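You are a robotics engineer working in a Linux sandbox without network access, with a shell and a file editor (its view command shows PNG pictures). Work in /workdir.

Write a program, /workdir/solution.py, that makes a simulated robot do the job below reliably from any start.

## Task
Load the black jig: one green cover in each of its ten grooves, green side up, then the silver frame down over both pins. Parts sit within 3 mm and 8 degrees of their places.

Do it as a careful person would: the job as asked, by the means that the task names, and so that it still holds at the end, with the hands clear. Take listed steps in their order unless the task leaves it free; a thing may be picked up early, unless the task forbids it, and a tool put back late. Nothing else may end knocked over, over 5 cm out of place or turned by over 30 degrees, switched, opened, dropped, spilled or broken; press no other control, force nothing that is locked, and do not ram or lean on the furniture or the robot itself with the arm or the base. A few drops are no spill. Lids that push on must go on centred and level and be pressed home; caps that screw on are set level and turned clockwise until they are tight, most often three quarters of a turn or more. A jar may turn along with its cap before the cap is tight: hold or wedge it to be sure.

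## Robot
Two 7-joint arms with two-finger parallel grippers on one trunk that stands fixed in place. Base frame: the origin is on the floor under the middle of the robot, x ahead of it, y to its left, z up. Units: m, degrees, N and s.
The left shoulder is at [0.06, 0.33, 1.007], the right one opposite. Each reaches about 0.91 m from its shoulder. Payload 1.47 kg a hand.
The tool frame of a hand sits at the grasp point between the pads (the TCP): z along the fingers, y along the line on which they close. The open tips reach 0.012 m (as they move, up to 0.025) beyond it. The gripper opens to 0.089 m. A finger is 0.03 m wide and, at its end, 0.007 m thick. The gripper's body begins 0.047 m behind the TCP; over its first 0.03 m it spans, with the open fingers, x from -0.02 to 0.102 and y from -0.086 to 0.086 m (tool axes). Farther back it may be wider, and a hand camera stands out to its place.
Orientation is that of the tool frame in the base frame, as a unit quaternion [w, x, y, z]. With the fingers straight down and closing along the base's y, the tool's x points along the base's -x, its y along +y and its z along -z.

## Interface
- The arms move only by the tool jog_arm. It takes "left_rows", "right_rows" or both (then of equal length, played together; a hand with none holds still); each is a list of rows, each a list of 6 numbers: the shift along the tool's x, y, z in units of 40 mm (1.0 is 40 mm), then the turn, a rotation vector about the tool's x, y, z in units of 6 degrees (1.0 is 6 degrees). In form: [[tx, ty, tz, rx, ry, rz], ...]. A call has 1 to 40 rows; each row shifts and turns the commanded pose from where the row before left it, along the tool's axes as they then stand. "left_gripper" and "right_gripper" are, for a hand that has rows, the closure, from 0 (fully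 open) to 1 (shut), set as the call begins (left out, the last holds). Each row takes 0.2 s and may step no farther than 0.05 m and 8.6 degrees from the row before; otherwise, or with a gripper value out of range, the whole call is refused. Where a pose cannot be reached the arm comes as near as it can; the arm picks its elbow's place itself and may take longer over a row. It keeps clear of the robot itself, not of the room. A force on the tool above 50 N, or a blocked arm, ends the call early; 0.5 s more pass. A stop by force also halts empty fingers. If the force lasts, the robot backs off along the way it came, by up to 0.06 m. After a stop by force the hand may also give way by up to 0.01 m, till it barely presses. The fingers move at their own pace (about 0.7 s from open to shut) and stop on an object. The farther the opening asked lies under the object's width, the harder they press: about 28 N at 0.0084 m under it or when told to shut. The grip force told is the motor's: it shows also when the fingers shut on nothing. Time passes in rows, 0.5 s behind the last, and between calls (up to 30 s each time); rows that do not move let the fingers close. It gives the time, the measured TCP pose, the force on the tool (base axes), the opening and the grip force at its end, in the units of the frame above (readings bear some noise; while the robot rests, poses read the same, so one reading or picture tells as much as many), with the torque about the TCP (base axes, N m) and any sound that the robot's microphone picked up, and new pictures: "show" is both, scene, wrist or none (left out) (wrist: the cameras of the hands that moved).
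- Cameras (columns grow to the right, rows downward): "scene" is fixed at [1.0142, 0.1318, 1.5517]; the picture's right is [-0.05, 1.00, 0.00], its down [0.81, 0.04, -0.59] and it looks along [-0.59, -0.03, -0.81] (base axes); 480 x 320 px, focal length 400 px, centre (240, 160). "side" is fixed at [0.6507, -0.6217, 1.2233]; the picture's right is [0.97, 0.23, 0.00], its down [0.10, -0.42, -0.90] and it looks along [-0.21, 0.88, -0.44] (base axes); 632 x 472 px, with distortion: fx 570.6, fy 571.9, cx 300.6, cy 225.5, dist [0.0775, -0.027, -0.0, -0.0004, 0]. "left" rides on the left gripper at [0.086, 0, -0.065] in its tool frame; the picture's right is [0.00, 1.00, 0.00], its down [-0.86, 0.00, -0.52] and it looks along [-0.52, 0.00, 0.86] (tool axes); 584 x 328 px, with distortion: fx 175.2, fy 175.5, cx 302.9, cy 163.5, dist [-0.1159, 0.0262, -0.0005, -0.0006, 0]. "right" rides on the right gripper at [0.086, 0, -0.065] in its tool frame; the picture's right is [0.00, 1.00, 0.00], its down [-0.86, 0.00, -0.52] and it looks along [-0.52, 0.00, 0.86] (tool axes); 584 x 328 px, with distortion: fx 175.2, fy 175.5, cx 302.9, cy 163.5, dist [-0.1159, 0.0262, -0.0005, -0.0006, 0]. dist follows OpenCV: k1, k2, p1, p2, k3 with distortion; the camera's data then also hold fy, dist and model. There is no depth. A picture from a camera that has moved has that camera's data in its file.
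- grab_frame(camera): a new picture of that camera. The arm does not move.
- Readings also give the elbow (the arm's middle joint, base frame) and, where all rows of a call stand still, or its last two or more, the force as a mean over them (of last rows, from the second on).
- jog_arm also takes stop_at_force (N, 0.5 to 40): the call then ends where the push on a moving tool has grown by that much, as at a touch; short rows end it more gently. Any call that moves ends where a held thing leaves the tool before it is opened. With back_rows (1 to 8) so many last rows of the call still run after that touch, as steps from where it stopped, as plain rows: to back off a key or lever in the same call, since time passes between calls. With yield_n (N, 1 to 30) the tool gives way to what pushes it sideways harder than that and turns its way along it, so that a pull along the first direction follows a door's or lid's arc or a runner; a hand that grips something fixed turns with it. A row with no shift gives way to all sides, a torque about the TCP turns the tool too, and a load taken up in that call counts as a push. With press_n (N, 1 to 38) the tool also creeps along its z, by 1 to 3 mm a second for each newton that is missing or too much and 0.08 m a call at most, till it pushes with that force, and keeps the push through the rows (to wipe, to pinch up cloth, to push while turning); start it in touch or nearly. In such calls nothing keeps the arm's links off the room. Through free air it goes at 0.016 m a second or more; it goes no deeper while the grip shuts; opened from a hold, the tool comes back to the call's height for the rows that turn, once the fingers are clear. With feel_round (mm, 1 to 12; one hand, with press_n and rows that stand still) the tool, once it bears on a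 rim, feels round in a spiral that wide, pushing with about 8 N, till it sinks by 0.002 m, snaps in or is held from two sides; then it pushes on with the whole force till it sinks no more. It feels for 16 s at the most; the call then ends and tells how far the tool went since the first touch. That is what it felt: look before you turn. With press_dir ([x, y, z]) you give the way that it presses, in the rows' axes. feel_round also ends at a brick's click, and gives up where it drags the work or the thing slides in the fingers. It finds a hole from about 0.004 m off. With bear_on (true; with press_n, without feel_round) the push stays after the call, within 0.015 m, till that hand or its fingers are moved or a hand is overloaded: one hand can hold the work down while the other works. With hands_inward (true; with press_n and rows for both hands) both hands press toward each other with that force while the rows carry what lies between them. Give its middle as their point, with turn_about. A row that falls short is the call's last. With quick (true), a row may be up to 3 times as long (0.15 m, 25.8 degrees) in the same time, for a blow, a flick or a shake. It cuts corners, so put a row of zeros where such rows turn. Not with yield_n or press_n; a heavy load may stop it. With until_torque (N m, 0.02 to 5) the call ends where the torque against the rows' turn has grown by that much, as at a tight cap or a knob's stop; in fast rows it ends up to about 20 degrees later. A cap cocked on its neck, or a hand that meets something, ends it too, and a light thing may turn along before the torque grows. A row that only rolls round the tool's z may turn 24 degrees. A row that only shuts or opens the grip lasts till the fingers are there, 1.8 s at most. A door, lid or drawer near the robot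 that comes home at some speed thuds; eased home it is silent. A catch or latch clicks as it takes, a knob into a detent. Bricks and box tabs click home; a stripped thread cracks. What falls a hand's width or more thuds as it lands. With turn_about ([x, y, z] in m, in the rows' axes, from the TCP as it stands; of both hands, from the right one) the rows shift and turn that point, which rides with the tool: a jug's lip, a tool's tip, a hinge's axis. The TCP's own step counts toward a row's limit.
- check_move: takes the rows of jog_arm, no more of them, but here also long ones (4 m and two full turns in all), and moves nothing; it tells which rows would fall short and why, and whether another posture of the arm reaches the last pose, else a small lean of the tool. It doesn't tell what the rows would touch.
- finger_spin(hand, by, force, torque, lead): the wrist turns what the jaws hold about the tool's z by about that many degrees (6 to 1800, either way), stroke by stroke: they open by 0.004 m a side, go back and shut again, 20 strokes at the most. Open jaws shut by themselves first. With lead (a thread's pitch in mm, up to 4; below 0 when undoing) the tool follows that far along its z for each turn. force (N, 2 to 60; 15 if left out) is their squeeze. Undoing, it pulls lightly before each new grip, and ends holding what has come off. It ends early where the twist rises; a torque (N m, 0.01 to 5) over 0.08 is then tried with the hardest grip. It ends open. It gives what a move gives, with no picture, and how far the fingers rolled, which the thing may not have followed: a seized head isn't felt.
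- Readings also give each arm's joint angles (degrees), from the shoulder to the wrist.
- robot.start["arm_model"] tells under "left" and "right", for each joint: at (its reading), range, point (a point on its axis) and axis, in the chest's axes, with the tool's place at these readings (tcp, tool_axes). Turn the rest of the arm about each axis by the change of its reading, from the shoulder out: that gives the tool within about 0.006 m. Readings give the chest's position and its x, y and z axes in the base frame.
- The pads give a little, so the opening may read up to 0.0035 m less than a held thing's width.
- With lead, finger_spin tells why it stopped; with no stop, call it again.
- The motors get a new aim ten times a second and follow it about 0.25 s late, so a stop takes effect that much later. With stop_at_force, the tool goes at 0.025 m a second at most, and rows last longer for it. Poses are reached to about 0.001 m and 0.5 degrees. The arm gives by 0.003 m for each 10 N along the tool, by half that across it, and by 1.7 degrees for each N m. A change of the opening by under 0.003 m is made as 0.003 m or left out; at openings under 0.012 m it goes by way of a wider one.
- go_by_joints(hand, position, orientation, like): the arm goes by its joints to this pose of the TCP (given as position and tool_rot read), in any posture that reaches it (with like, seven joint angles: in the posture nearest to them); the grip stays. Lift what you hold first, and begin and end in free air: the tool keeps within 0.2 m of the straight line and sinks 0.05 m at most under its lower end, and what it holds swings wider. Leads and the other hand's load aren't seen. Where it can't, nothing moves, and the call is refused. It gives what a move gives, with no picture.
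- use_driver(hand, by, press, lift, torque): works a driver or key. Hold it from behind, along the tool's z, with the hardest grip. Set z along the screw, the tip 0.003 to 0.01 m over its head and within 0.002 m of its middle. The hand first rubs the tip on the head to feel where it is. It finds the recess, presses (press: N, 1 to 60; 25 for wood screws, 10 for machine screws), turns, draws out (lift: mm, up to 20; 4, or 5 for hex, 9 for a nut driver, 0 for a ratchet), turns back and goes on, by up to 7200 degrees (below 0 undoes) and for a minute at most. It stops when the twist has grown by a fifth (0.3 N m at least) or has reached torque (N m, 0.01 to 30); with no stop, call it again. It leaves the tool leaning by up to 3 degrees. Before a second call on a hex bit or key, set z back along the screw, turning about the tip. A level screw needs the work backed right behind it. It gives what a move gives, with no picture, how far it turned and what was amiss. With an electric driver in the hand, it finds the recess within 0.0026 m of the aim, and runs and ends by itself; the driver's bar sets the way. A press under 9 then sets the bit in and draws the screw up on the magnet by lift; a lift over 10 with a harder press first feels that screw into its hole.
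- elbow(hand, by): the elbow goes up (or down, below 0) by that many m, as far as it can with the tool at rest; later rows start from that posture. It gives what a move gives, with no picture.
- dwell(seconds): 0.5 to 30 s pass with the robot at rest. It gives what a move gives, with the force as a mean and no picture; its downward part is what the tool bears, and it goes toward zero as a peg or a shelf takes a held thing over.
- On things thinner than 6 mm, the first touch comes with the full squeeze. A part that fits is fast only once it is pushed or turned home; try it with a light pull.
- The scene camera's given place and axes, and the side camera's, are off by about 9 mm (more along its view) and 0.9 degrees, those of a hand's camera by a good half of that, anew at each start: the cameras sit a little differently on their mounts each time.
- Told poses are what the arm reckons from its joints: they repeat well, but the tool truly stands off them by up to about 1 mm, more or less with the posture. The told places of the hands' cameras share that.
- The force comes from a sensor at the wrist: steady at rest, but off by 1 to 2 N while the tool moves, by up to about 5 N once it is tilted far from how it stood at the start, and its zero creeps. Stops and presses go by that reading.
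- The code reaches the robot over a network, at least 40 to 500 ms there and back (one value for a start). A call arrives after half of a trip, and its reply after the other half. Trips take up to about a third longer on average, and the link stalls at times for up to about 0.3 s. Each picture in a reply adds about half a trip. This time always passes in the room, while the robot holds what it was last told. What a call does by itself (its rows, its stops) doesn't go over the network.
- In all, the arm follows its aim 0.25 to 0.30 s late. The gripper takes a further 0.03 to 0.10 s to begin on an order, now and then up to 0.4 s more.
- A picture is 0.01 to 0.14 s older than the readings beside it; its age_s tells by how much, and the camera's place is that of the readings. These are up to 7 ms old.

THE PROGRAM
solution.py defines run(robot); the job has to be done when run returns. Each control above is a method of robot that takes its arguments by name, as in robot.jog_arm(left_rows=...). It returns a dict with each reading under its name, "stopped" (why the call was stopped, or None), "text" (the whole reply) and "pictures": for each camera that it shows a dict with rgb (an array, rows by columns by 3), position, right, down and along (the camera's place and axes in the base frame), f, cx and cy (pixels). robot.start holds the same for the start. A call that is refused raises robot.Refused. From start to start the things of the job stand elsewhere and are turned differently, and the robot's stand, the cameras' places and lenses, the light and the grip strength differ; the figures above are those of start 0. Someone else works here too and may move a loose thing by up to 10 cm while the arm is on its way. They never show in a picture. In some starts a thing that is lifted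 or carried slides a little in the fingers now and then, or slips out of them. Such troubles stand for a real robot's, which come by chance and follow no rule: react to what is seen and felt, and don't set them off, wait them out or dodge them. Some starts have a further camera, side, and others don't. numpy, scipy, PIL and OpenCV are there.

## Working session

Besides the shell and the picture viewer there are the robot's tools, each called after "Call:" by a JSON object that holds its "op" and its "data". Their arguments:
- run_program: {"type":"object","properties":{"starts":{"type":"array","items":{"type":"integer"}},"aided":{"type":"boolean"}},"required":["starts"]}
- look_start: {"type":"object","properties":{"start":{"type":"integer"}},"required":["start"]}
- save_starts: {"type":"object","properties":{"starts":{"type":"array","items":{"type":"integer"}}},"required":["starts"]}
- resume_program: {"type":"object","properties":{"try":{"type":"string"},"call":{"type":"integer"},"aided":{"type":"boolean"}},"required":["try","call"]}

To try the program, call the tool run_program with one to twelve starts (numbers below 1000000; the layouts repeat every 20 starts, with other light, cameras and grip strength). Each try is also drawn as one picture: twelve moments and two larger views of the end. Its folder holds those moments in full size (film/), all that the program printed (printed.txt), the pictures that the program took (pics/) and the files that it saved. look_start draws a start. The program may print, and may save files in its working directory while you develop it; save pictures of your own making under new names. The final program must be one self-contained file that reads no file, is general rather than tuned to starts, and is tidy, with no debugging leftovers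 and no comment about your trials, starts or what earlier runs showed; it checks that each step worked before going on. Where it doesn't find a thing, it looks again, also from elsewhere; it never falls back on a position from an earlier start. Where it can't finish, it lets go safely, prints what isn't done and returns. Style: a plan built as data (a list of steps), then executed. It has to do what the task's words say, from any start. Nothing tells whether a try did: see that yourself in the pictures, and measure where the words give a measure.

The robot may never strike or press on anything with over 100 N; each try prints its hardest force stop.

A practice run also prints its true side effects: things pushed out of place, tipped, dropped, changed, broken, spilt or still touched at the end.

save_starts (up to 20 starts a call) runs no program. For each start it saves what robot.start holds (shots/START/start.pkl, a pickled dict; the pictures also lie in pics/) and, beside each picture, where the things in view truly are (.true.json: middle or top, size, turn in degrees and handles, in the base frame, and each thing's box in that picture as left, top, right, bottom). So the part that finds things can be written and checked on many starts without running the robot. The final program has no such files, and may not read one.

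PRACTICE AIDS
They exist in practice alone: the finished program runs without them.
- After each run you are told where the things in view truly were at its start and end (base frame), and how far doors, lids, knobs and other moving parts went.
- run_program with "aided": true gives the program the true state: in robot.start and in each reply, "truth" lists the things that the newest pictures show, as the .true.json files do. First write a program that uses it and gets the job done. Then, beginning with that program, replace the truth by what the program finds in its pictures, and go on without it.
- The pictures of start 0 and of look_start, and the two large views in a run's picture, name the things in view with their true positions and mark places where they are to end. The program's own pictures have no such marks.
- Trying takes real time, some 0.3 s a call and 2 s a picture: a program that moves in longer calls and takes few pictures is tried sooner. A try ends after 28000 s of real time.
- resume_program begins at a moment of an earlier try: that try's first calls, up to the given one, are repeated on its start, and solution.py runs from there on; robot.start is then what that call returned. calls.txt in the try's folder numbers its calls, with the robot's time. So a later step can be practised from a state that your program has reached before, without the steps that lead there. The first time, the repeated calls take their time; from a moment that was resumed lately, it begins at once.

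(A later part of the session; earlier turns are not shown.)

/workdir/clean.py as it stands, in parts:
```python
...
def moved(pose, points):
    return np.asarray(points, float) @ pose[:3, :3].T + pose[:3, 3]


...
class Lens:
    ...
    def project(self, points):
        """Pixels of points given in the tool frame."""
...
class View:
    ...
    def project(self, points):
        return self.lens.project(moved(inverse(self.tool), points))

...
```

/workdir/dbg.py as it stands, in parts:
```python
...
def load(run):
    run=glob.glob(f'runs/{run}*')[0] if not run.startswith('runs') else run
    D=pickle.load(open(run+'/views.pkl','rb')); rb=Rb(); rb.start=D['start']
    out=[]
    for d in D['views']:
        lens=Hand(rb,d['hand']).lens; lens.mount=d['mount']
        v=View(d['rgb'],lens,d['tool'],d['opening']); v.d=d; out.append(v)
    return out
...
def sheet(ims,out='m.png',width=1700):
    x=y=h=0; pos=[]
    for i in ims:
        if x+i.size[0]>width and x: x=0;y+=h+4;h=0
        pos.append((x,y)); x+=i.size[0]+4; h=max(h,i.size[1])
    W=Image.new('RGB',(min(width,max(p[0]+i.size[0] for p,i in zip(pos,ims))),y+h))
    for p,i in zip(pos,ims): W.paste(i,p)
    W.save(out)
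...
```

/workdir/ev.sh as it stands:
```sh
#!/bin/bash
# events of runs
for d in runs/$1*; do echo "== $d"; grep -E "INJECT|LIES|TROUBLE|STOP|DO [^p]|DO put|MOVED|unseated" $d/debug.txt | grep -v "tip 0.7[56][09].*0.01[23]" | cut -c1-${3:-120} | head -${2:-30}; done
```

```bash
cd /workdir; ./ev.sh 020_start36 60 135 | cut -c1-135; ./ev.sh 020_start37 30 150
```

```text
== runs/020_start36
[28s c7] MOVED hold-down frame [12.0, -27.0, 0.0, 1.0]
[84s c31] STOP left [0.5838, 0.1419, 0.7868] tip 0.7588 [-0.2, 0.4, 0.5] 0.0128 stopped in row 12 (left hand): the force on the tool ch
[159s c69] INJECT cover [0.53, 0.062, 0.831]
[164s c72]    LIES [0.521, 0.06, 0.77] -36.0 15
[164s c72] TROUBLE injected drop
[202s c87] STOP left [0.5004, 0.0857, 0.8028] tip 0.7748 [-0.4, -0.1, -0.3] 0.0235 stopped in row 12 (left hand): the force on the tool
[228s c106] DO examine cover [0.508, 0.072, 0.772]
[251s c116] STOP left [0.5274, 0.0518, 0.8003] tip 0.7731 [-1.0, -0.6, 0.5] 0.0231 stopped in row 13 (left hand): the force on the tool
[251s c116] TROUBLE the fingers met something on their way to the cover
[280s c128] DO examine cover [0.528, 0.061, 0.772]
[302s c138] STOP left [0.5282, 0.0508, 0.8012] tip 0.774 [-0.7, -0.3, 0.3] 0.0235 stopped in row 12 (left hand): the force on the tool 
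[302s c138] TROUBLE the fingers met something on their way to the cover
[379s c178] DO examine cover [0.505, 0.044, 0.772]
[403s c188] STOP left [0.5276, 0.0514, 0.8005] tip 0.7731 [-1.0, 0.0, 0.2] 0.0235 stopped in row 13 (left hand): the force on the tool 
[403s c188] TROUBLE the fingers met something on their way to the cover
[605s c315] STOP right [0.5961, -0.0356, 0.8064] tip 0.7783 [0.1, 0.7, 0.2] 0.0136 stopped in row 9 (right hand): the force on the tool
[663s c352] DO examine cover [0.525, 0.054, 0.772]
[684s c362] STOP left [0.5372, 0.0339, 0.8035] tip 0.7765 [-0.2, 0.2, 0.3] 0.024 stopped in row 12 (left hand): the force on the tool c
[684s c362] TROUBLE the fingers met something on their way to the cover
[708s c371] DO make_room cover [0.53, 0.048, 0.772]
[708s c371] DO examine cover [0.53, 0.048, 0.772]
[723s c377] DO rub_cover [0.525, 0.056, 0.763] 
[735s c381] STOP left [0.528, 0.0499, 0.7949] tip 0.7685 [0.0, -0.3, -0.6] 0.0 stopped in row 14 (left hand): the force on the tool cha
[743s c382] MOVED black grooved jig [3.0, 0.0, 0.0, -2.0]
[781s c399] STOP left [0.5442, 0.0429, 0.8069] tip 0.7789 [-0.3, 0.3, -0.1] 0.0235 stopped in row 10 (left hand): the force on the tool
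[781s c399] TROUBLE the fingers met something on their way to the cover
[818s c414] STOP left [0.5428, 0.0425, 0.806] tip 0.778 [-0.3, 0.1, -0.1] 0.0235 stopped in row 11 (left hand): the force on the tool c
[818s c414] TROUBLE the fingers met something on their way to the cover
[844s c426] DO examine cover [0.542, 0.075, 0.772]
[866s c436] STOP left [0.5452, 0.0401, 0.8073] tip 0.7792 [0.0, -0.1, -0.1] 0.0235 stopped in row 11 (left hand): the force on the tool
[866s c436] TROUBLE the fingers met something on their way to the cover
[888s c443] DO set_aside cover [0.542, 0.064, 0.772]
[916s c456] STOP left [0.5395, 0.0578, 0.804] tip 0.776 [-0.5, 0.2, -0.2] 0.0235 stopped in row 12 (left hand): the force on the tool c
[916s c456] TROUBLE the fingers met something on their way to the cover
[937s c464] DO make_room cover [0.542, 0.057, 0.772]
[937s c464] DO examine cover [0.542, 0.057, 0.772]
[951s c470] DO rub_cover [0.539, 0.061, 0.761] 
[969s c475] MOVED black grooved jig [6.0, 0.0, 0.0, -2.0]
[969s c475] STOP left [0.5494, 0.0577, 0.7931] tip 0.7656 [0.1, 0.5, 0.0] 0.0 stopped in row 26 (left hand): the force on the tool chan
[991s c484] DO set_aside cover [0.552, 0.057, 0.772]
[1009s c494] STOP left [0.5507, 0.0582, 0.8066] tip 0.7786 [-0.5, 0.4, 0.3] 0.0235 stopped in row 11 (left hand): the force on the tool
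[1009s c494] TROUBLE the fingers met something on their way to the cover
[1044s c509] DO examine cover [0.55, 0.061, 0.76]
[1077s c522] STOP right [0.5487, 0.0832, 0.8039] tip 0.7758 [-0.3, 0.4, 0.4] 0.0235 stopped in row 12 (right hand): the force on the to
[1077s c522] TROUBLE the fingers met something on their way to the cover
[1113s c538] STOP right [0.5475, 0.0832, 0.8041] tip 0.7761 [-0.4, 1.2, -0.2] 0.0235 stopped in row 12 (right hand): the force on the t
[1113s c538] TROUBLE the fingers met something on their way to the cover
[1135s c546] DO set_aside cover [0.548, 0.058, 0.772]
[1164s c559] STOP left [0.5536, 0.0434, 0.8065] tip 0.7785 [-0.2, 0.2, -0.4] 0.0244 stopped in row 11 (left hand): the force on the too
[1164s c559] TROUBLE the fingers met something on their way to the cover
[1206s c578] STOP right [0.5472, 0.0871, 0.8041] tip 0.7761 [-0.3, 0.7, 0.4] 0.0235 stopped in row 12 (right hand): the force on the to
[1206s c578] TROUBLE the fingers met something on their way to the cover
== runs/020_start37
[238s c102] STOP left [0.5819, 0.2661, 0.8297] tip 0.8018 [0.1, -0.5, -0.5] 0.0092 stopped in row 4 (left hand): the held thing left the tool; the com
[238s c102] TROUBLE the left hand was stopped (stopped in row 4 (left hand): the held thing left the tool; the commanded pose is now the measured one)
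[276s c115] STOP left [0.5378, 0.2572, 0.7996] tip 0.7716 [-0.2, -0.1, 0.0] 0.0237 stopped in row 12 (left hand): the force on the tool changed by as 
[289s c123] INJECT cover [0.561, 0.262, 0.83]
[293s c126]    LIES [0.557, 0.255, 0.769] -6.0 14
[293s c126] TROUBLE injected drop
[318s c136] DO examine cover [0.56, 0.256, 0.772]
[392s c172] STOP left [0.5168, 0.2106, 0.83] tip 0.8021 [-0.2, 0.0, 0.1] 0.0084 stopped in row 4 (left hand): the held thing left the tool; the comman
[392s c172] TROUBLE the left hand was stopped (stopped in row 4 (left hand): the held thing left the tool; the commanded pose is now the measured one)
[454s c193] INJECT cover [0.517, 0.17, 0.829]
[460s c196]    LIES [0.514, 0.143, 0.778] -30.0 8
[460s c196] TROUBLE injected drop
[492s c207] DO examine cover [0.515, 0.148, 0.772]
[509s c214] TROUBLE the pictures of the cover do not agree
[543s c226] STOP left [0.5208, 0.1241, 0.8053] tip 0.7773 [-0.1, -0.4, 0.5] 0.0237 stopped in row 11 (left hand): the force on the tool changed by as 
[543s c226] TROUBLE the fingers met something on their way to the cover
[595s c247] INJECT cover [0.583, 0.252, 0.831]
[600s c250]    LIES [0.515, 0.148, 0.777] -27.0 7
[600s c250]    LIES [0.583, 0.277, 0.762] 1.0 180
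[600s c250] TROUBLE injected drop
[834s c343] DO turn_over [0.58, 0.29, 0.772]
[847s c349] DO examine upturned cover [0.58, 0.29, 0.772]
[886s c366] DO put_down [0.583, 0.481, 0.76]
[898s c370] DO examine upturned cover [0.583, 0.481, 0.76]
[1057s c446] DO examine cover [0.516, 0.146, 0.772]
[1084s c456] STOP left [0.531, 0.1422, 0.8043] tip 0.7756 [-0.5, 0.0, 0.6] 0.0237 stopped in row 12 (left hand): the force on the tool changed by as m
[1093s c462] TROUBLE the cover is not in the fingers
[1126s c474] STOP left [0.5382, 0.1257, 0.8019] tip 0.774 [-0.4, -0.1, 0.2] 0.0239 stopped in row 12 (left hand): the force on the tool changed by as 
[1154s c488] DO make_room cover [0.515, 0.152, 0.772]
[1154s c488] DO examine cover [0.515, 0.152, 0.772]
```

```bash
cd /workdir; ./ev.sh 020_start39 70 135 | cut -c1-135 | tail -52; cat > t9.py <<'E'
from dbg import *
V=load('020_start39')
ims=[]
L=[n for n,v in enumerate(V) if v.d['by']=='sight' and n>55]
print(L)
for n in L[:1]+L[-7:]:
    v=V[n]; p=v.project(moved(v.tool,(0,0,0.06))); x,y=p.astype(int)
    c=v.d['rgb'][max(0,y-60):y+60,max(0,x-50):x+50]
    ims.append(Image.fromarray(cv2.resize(c,None,fx=4,fy=4,interpolation=cv2.INTER_CUBIC)))
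    print(n,[ (t['centre'],t['yaw'],t['tilt']) for t in v.d['truth'] if t['name']=='green cover' and (t['tilt']>3 or t['centre'][2]<0.772)])
sheet(ims)
E
python t9.py
```

```text
[152s c66] TROUBLE injected drop
[568s c298] DO turn_over [0.614, 0.369, 0.772]
[579s c304] DO examine upturned cover [0.614, 0.369, 0.772]
[602s c314] STOP left [0.6222, 0.3772, 0.8041] tip 0.7763 [-0.2, 0.8, 0.1] 0.0243 stopped in row 12 (left hand): the force on the tool 
[602s c314] TROUBLE the fingers met something on their way to the upturned cover
[667s c338] DO turn_over [0.615, 0.369, 0.772]
[709s c344] DO examine upturned cover [0.615, 0.369, 0.772]
[732s c354] STOP left [0.6345, 0.3872, 0.8027] tip 0.775 [-0.8, 1.0, 0.1] 0.0232 stopped in row 13 (left hand): the force on the tool c
[732s c354] TROUBLE the fingers met something on their way to the upturned cover
[799s c380] DO turn_over [0.622, 0.355, 0.772]
[831s c385] DO examine upturned cover [0.622, 0.355, 0.772]
[854s c395] STOP left [0.6225, 0.3768, 0.8039] tip 0.7762 [0.1, 0.7, -0.6] 0.0236 stopped in row 12 (left hand): the force on the tool 
[854s c395] TROUBLE the fingers met something on their way to the upturned cover
[924s c421] TROUBLE the cover is not where it was
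[988s c446] DO turn_over [0.618, 0.35, 0.772]
[1026s c452] TROUBLE the upturned cover is not where it was
[1072s c470] TROUBLE the cover is not where it was
[1132s c495] DO make_room upturned cover [0.616, 0.379, 0.772]
[1132s c495] DO examine upturned cover [0.616, 0.379, 0.772]
[1167s c501] DO rub_cover [0.62, 0.374, 0.758] 
[1222s c522] TROUBLE the cover is not where it was
[1263s c537] TROUBLE the cover is not where it was
[1283s c545] DO make_room cover [0.668, 0.336, 0.772]
[1283s c545] DO examine cover [0.668, 0.336, 0.772]
[1297s c551] TROUBLE the cover is not where it was
[1356s c574] DO make_room upturned cover [0.629, 0.353, 0.772]
[1356s c574] DO examine upturned cover [0.629, 0.353, 0.772]
[1396s c581] DO rub_cover [0.635, 0.358, 0.759] 
[1407s c585] STOP left [0.638, 0.3604, 0.7925] tip 0.7654 [-0.6, 0.8, 0.0] 0.0 stopped in row 13 (left hand): the force on the tool cha
[1415s c586] MOVED black grooved jig [15.0, -20.0, 0.0, -7.0]
[1428s c592]    groove [0.674, 0.292] unseated err [3.5, -0.5, -0.0] -0.4 tilt 0
[1428s c592]    groove [0.678, 0.306] unseated err [3.7, -1.0, -0.0] -0.4 tilt 0
[1428s c592]    groove [0.681, 0.32] unseated err [3.9, -0.6, -0.0] -0.4 tilt 0
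[1428s c592] DO tidy_jig
[1430s c594]    groove [0.678, 0.306] unseated err [3.8, -1.3, -0.0] -0.4 tilt 0
[1430s c594]    groove [0.681, 0.32] unseated err [3.9, -0.8, -0.0] -0.4 tilt 0
[1430s c594] DO make_room upturned cover [0.648, 0.345, 0.768]
[1430s c594] DO examine upturned cover [0.648, 0.345, 0.768]
[1444s c600] DO rub_cover [0.645, 0.352, 0.759] 
[1475s c611]    groove [0.68, 0.271] unseated err [11.2, -6.9, -0.0] -5.2 tilt 0
[1475s c611]    groove [0.685, 0.285] unseated err [13.6, -6.8, -0.0] -5.2 tilt 0
[1475s c611]    groove [0.689, 0.299] unseated err [14.9, -7.7, -0.0] -5.2 tilt 0
[1475s c611]    groove [0.693, 0.313] unseated err [16.3, -7.5, -0.0] -5.2 tilt 0
[1475s c611] DO tidy_jig
[1478s c613]    groove [0.68, 0.271] unseated err [11.3, -6.6, -0.0] -5.2 tilt 0
[1478s c613]    groove [0.685, 0.285] unseated err [13.6, -6.5, -0.0] -5.2 tilt 0
[1478s c613]    groove [0.689, 0.3] unseated err [15.0, -7.4, -0.0] -5.2 tilt 0
[1478s c613]    groove [0.693, 0.314] unseated err [16.4, -7.2, -0.0] -5.2 tilt 0
[1478s c613] DO set_aside cover [0.661, 0.301, 0.77]
[1491s c618] DO examine cover [0.661, 0.301, 0.77]
[1516s c628] STOP left [0.6928, 0.3133, 0.8123] tip 0.7843 [-0.2, 0.0, 0.1] 0.0236 stopped in row 8 (left hand): the force on the tool 
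[1516s c628] TROUBLE the fingers met something on their way to the cover
[58, 62, 67, 81, 95, 106, 117, 123, 140, 144, 172]
58 [([0.619, 0.374, 0.762], 42.0, 180)]
95 [([0.619, 0.374, 0.762], 42.0, 180)]
106 [([0.619, 0.374, 0.762], 42.0, 180)]
117 [([0.619, 0.374, 0.762], 42.0, 180)]
123 [([0.619, 0.374, 0.762], 42.0, 180)]
140 []
144 []
172 []
```

View /workdir/m.png

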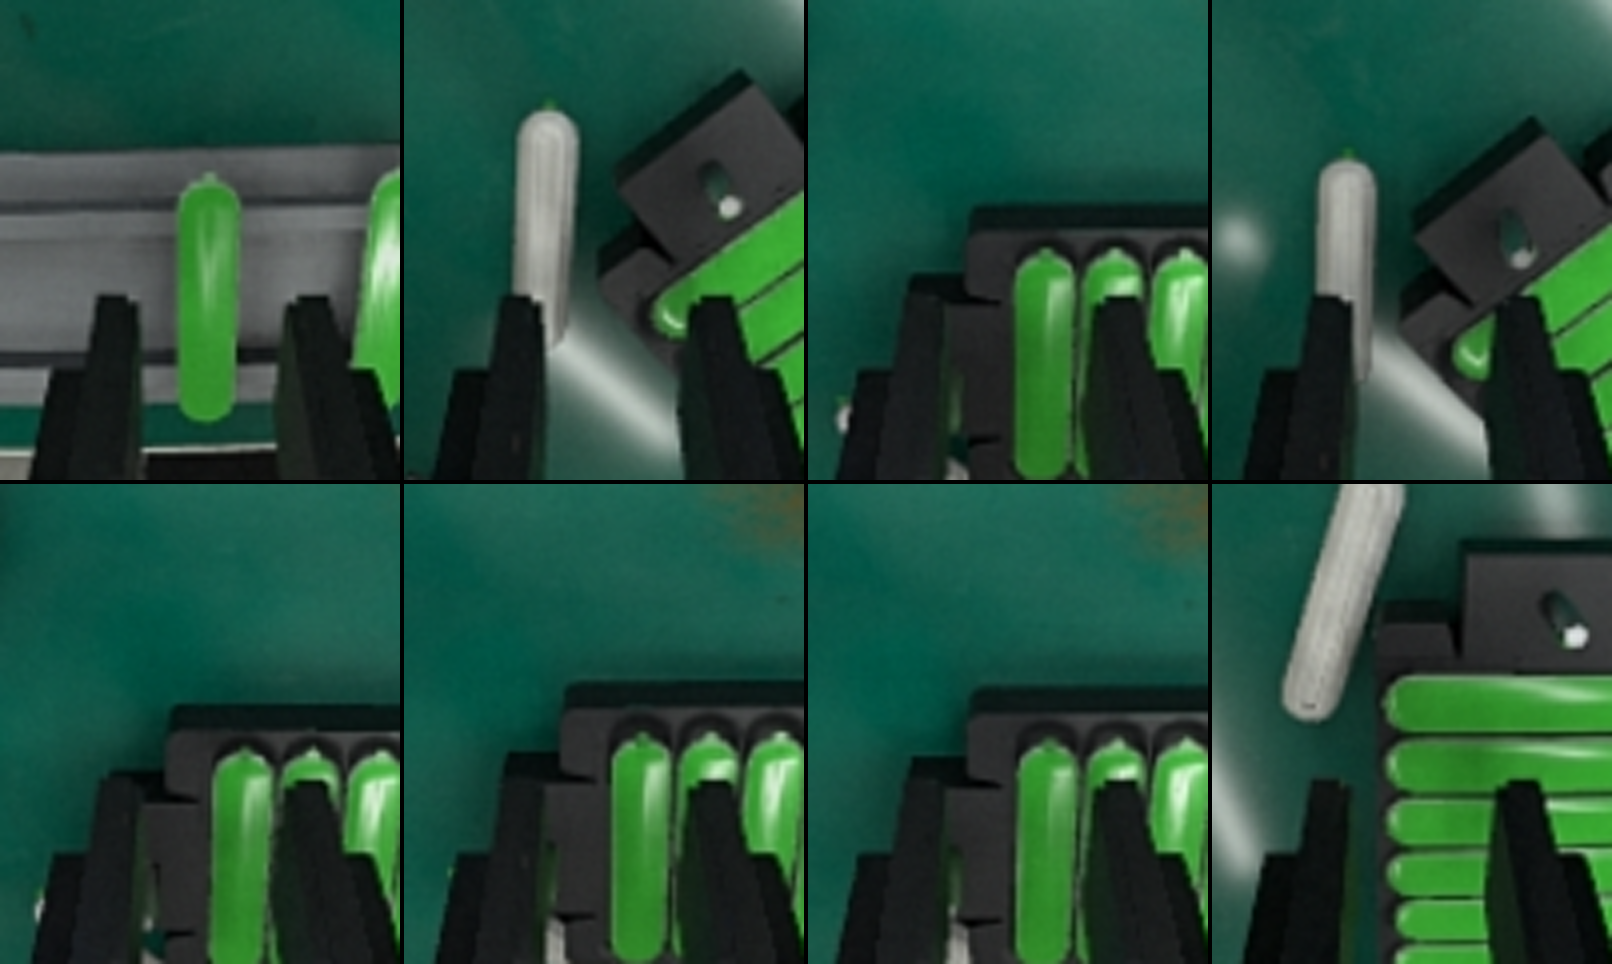

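```bash
cd /workdir; grep -c go_by_joints runs/020*/calls.txt; tail -3 runs/020_start39/calls.txt; tail -3 runs/020_start39/debug.txt | cut -c1-200; ./ev.sh 020_start41 90 135 | cut -c1-135 | tail -48
```

```text
runs/020_start36/calls.txt:6
runs/020_start37/calls.txt:4
runs/020_start39/calls.txt:5
runs/020_start41/calls.txt:6
633 1517.5 s jog_arm
634 1520.7 s jog_arm
635 1522.5 s go_by_joints
[1507s c625] TRI cover 3 [-0.0, 0.0, -0.0] [-0.0, 0.0, 0.0] misfit 0.19 [0.6899, 0.3145, 0.7728] -17.1 tilt 2.4 err [12.9, -6.5, -0.2] -5.1 tilt 0
[1516s c628] STOP left [0.6928, 0.3133, 0.8123] tip 0.7843 [-0.2, 0.0, 0.1] 0.0236 stopped in row 8 (left hand): the force on the tool changed by as much as was asked; the commanded pose now lies on t
[1516s c628] TROUBLE the fingers met something on their way to the cover
[767s c324]    groove [0.581, 0.225] unseated err [-1.7, -0.1, 0.0] 0.3 tilt 0
[886s c371] DO turn_over [0.587, 0.078, 0.772]
[902s c378] DO examine upturned cover [0.587, 0.078, 0.772]
[932s c395] DO put_down [0.58, 0.547, 0.76]
[945s c400] DO examine upturned cover [0.58, 0.547, 0.76]
[977s c414] STOP left [0.5747, 0.5482, 0.8485] tip 0.8294 [0.3, -0.4, -0.7] 0.0085 stopped in row 16 (left hand): the held thing left t
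[977s c414] TROUBLE the left hand was stopped (stopped in row 16 (left hand): the held thing left the tool; the commanded pose is now t
[1047s c440] DO turn_over [0.646, 0.518, 0.772]
[1076s c445] DO examine upturned cover [0.646, 0.518, 0.772]
[1099s c455] STOP left [0.6548, 0.516, 0.7882] tip 0.7603 [0.1, 0.5, 0.3] 0.0244 stopped in row 16 (left hand): the force on the tool c
[1106s c461] TROUBLE the upturned cover is not in the fingers
[1107s c462] STOP left [0.6557, 0.5164, 0.8153] tip 0.7875 [0.3, 0.2, -0.3] 0.0081 stopped in row 3 (left hand): the held thing left th
[1107s c462] TROUBLE the left hand was stopped (stopped in row 3 (left hand): the held thing left the tool; the commanded pose is now t
[1174s c487] DO turn_over [0.653, 0.509, 0.772]
[1206s c493] TROUBLE the upturned cover is not where it was
[1267s c517] DO make_room upturned cover [0.653, 0.509, 0.772]
[1267s c517] DO examine upturned cover [0.653, 0.509, 0.772]
[1306s c524] DO rub_cover [0.652, 0.518, 0.759] 
[1387s c553] DO turn_over [0.659, 0.53, 0.772]
[1418s c559] DO examine upturned cover [0.659, 0.53, 0.772]
[1430s c566] TROUBLE the pictures of the upturned cover do not agree
[1495s c590] DO turn_over [0.65, 0.54, 0.772]
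[1533s c595] DO examine upturned cover [0.65, 0.54, 0.772]
[1560s c608] DO put_down [0.571, 0.475, 0.76]
[1570s c612] DO examine upturned cover [0.571, 0.475, 0.76]
[1647s c648] STOP left [0.5767, 0.4664, 0.7878] tip 0.7599 [0.4, 0.1, 0.0] 0.0237 stopped in row 16 (left hand): the force on the tool 
[1724s c687] INJECT frame [0.568, 0.096, 0.832]
[1726s c688] MOVED hold-down frame [0.0, 5.0, -34.0, 1.0]
[1729s c690]    LIES [0.651, 0.074, 0.773] -17.0 5
[1729s c690] TROUBLE injected drop
[1735s c692] DO frame_has_landed
[1739s c694] DO examine frame [0.65, 0.075, 0.768]
[1776s c707] DO examine frame [0.65, 0.074, 0.768]
[1821s c727] DO put_down [0.723, -0.164, 0.76]
[1829s c729] MOVED hold-down frame [0.0, 1.0, -41.0, 0.0]
[1831s c730] MOVED hold-down frame [0.0, 0.0, -2.0, 0.0]
[1888s c754] INJECT frame [0.606, 0.036, 0.833]
[1891s c755] MOVED hold-down frame [1.0, 2.0, -36.0, 0.0]
[1894s c757]    LIES [0.68, -0.008, 0.771] -33.0 4
[1894s c757] TROUBLE injected drop
[1900s c759] DO frame_has_landed
[1909s c762] DO examine frame [0.679, -0.008, 0.766]
[1934s c773] TROUBLE the frame is not where it was
[1940s c775] DO frame_has_landed
[1943s c777] DO examine frame [0.681, -0.007, 0.766]
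[1974s c790] DO examine frame [0.68, -0.009, 0.767]
[2004s c804] DO put_down [0.723, -0.164, 0.76]
[2011s c806] MOVED hold-down frame [0.0, 1.0, -42.0, 0.0]
```

View /workdir/runs/020_start39/film.png

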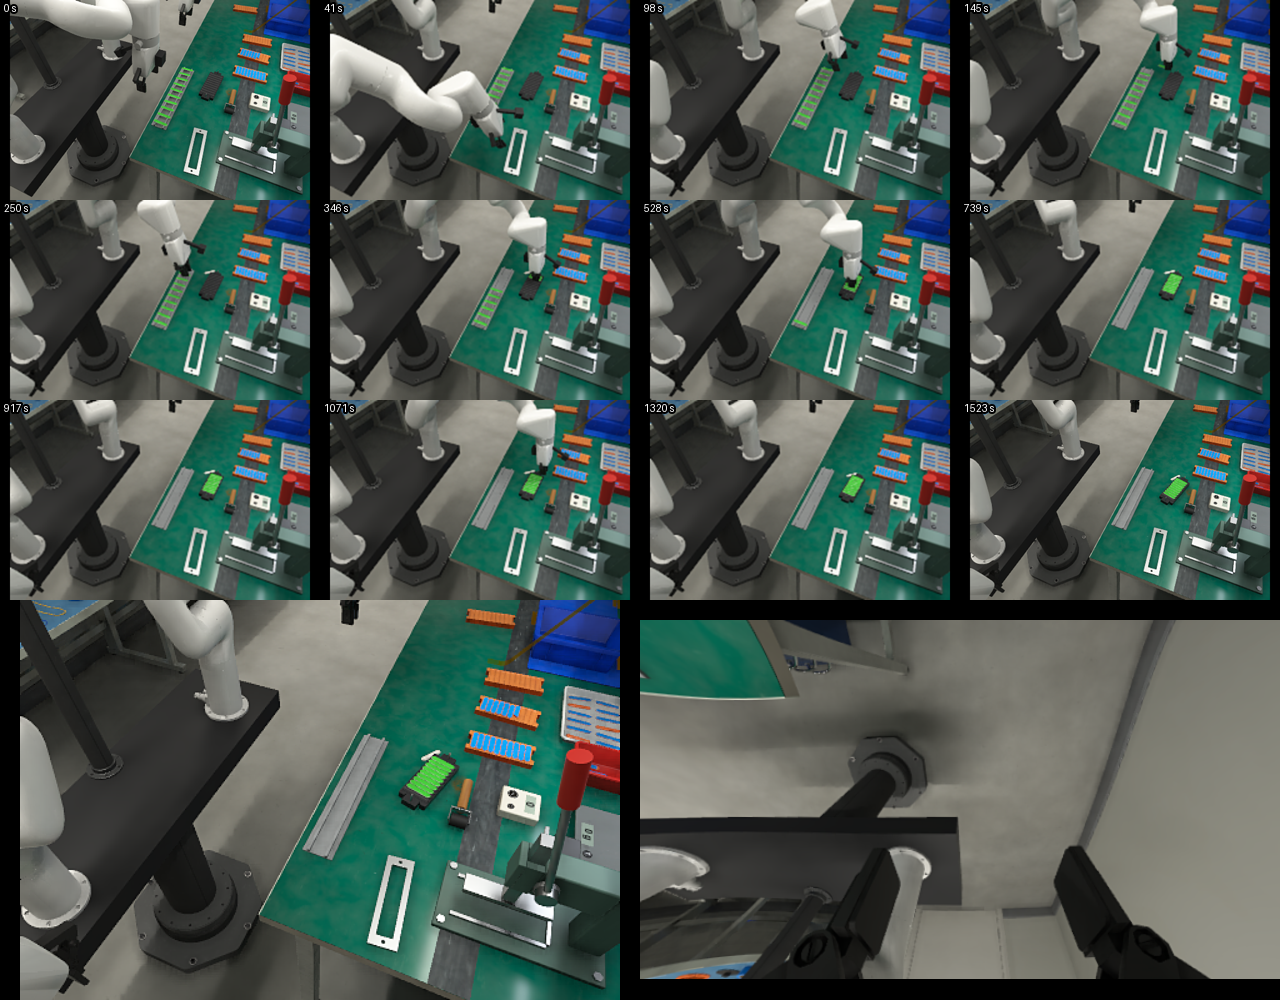

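```bash
cd /workdir; for b in 018 020; do echo $b; grep -h "TRI.*cover" runs/$b*/debug.txt | sed -E 's/\[[^]]*c[0-9]+\] TRI //; s/\[-?0.0, -?0.0, -?0.0\] //g' | cut -c1-130; done
```

```text
018
cover 3 misfit 0.27 [0.5532, 0.2116, 0.7677] 4.9 tilt 15.3 err [-0.8, 0.6, 8.7] -0.1 tilt 16
cover 3 misfit 0.26 [0.7243, 0.1792, 0.7776] 24.8 tilt 6.1 err [-0.7, 0.2, 3.6] -0.2 tilt 5
cover 3 misfit 0.17 [0.6404, 0.3348, 0.7609] 0.3 tilt 0.4 err [0.4, -0.2, 0.9] 0.3 tilt 0
cover 3 misfit 0.38 [0.6689, 0.0708, 0.7682] 14.3 tilt 16.2 err [-1.1, -0.2, 9.2] 0.3 tilt 17
upturned cover 3 misfit 0.65 [0.5819, 0.2799, 0.7716] 82.5 tilt 19.7 err [-0.1, 2.9, 11.6] 2.5 tilt 154
upturned cover 3 misfit 0.47 [0.6064, 0.4322, 0.7584] 0.1 tilt 1.0 err [0.4, 0.2, -1.6] 0.1 tilt 180
upturned cover 3 misfit 0.55 [0.5805, 0.6466, 0.7589] -23.4 tilt 1.4 err [-0.5, -0.4, -1.1] 0.6 tilt 180
cover 3 misfit 0.26 [0.6338, 0.098, 0.7761] -15.4 tilt 0.3 err [-0.2, 0.0, 0.1] -0.4 tilt 0
cover 3 misfit 0.26 [0.5779, 0.2421, 0.76] 0.7 tilt 0.0 err [-0.1, 0.1, 0.0] -0.3 tilt 0
upturned cover 3 misfit 0.48 [0.5393, -0.0433, 0.771] -1.2 tilt 1.9 err [0.3, -0.3, -1.0] -0.2 tilt 180
upturned cover 3 misfit 0.61 [0.5891, 0.3535, 0.7596] -53.0 tilt 0.8 err [0.1, 0.5, -0.4] 0.0 tilt 180
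020
cover 3 misfit 0.25 [0.5256, 0.0565, 0.7626] -61.8 tilt 6.3 err [-0.4, 0.5, 3.6] 0.2 tilt 8
cover 3 misfit 0.25 [0.5261, 0.056, 0.7637] -61.7 tilt 8.7 err [0.1, -0.0, 4.7] 0.3 tilt 8
cover 3 misfit 0.33 [0.5255, 0.0565, 0.7627] -62.0 tilt 5.9 err [-0.5, 0.5, 3.7] 0.0 tilt 8
cover 3 misfit 0.23 [0.5253, 0.0561, 0.7626] -61.3 tilt 9.2 err [-0.7, 0.1, 3.6] 0.7 tilt 8
cover 3 misfit 0.33 [0.5254, 0.0558, 0.7631] 118.7 tilt 9.1 err [-0.6, -0.2, 4.1] 0.7 tilt 8
cover 3 misfit 0.21 [0.5395, 0.0613, 0.7612] -77.7 tilt 0.8 err [0.5, 0.3, 1.2] 0.3 tilt 0
cover 3 misfit 0.31 [0.539, 0.0615, 0.7608] 102.5 tilt 1.4 err [-0.0, 0.5, 0.8] 0.5 tilt 0
cover 3 misfit 0.3 [0.5498, 0.0616, 0.7603] 97.7 tilt 3.8 err [-0.2, 0.6, 0.3] 0.7 tilt 0
cover 3 misfit 0.26 [0.5574, 0.2549, 0.7671] -5.7 tilt 14.2 err [0.4, -0.1, 8.1] 0.3 tilt 14
cover 3 misfit 23.21 [0.5169, 0.1445, 0.7753] -28.7 tilt 8.2 err [1.9, -1.5, 4.3] -0.7 tilt 8
upturned cover 3 misfit 1.34 [0.5828, 0.2775, 0.7587] 1.3 tilt 3.2 err [-0.2, 0.5, -1.3] 0.3 tilt 180
upturned cover 3 misfit 0.55 [0.5839, 0.4804, 0.7596] -40.0 tilt 10.2 err [-0.1, -0.6, -0.4] 0.0 tilt 180
cover 3 misfit 0.37 [0.5155, 0.1486, 0.7748] -26.3 tilt 8.5 err [0.5, -0.4, 3.8] -0.3 tilt 7
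cover 3 misfit 0.29 [0.5162, 0.1579, 0.772] 159.9 tilt 0.4 err [0.2, -0.1, 0.0] -0.1 tilt 0
upturned cover 3 misfit 0.49 [0.6191, 0.3741, 0.7584] 41.6 tilt 5.6 err [0.1, 0.1, -1.6] -0.4 tilt 180
upturned cover 3 misfit 0.45 [0.6195, 0.374, 0.7583] 41.3 tilt 4.0 err [0.5, 0.0, -1.7] -0.7 tilt 180
upturned cover 2 misfit 0.28 [0.6196, 0.3742, 0.759] 41.7 tilt 2.0 err [0.6, 0.2, -1.0] -0.3 tilt 180
upturned cover 3 misfit 0.49 [0.6196, 0.374, 0.7585] 41.5 tilt 5.2 err [0.6, 0.0, -1.5] -0.5 tilt 180
upturned cover 3 misfit 0.44 [0.6349, 0.3578, 0.7587] 41.9 tilt 1.6 err [15.9, -16.2, -1.3] -0.1 tilt 180
upturned cover 2 misfit 0.35 [0.6453, 0.3519, 0.7589] 48.8 tilt 3.3 err [0.3, 0.9, -1.1] -0.2 tilt 180
cover 3 misfit 0.19 [0.6899, 0.3145, 0.7728] -17.1 tilt 2.4 err [12.9, -6.5, -0.2] -5.1 tilt 0
upturned cover 3 misfit 0.43 [0.5886, 0.0703, 0.77] 2.1 tilt 1.5 err [-0.4, 0.3, -2.0] 0.1 tilt 180
upturned cover 3 misfit 0.38 [0.5793, 0.5455, 0.7598] -31.9 tilt 7.0 err [0.3, -0.5, -2.2] 0.1 tilt 179
upturned cover 3 misfit 0.47 [0.6522, 0.5179, 0.7601] -13.1 tilt 4.3 err [0.2, -0.1, 0.1] -0.1 tilt 180
upturned cover 3 misfit 0.53 [0.6524, 0.5177, 0.7586] 167.5 tilt 2.9 err [-0.6, -0.3, -1.4] 0.5 tilt 180
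upturned cover 3 misfit 15.77 [0.6914, 0.5265, 0.7696] -65.8 tilt 41.8 err [32.4, -15.5, 9.6] -48.8 tilt 180
upturned cover 3 misfit 0.41 [0.6587, 0.5411, 0.7593] -16.7 tilt 5.8 err [-0.3, -0.9, -0.7] 0.3 tilt 180
upturned cover 3 misfit 0.47 [0.5712, 0.4748, 0.7592] -39.5 tilt 9.7 err [-0.8, -0.2, -0.8] 0.5 tilt 180
```

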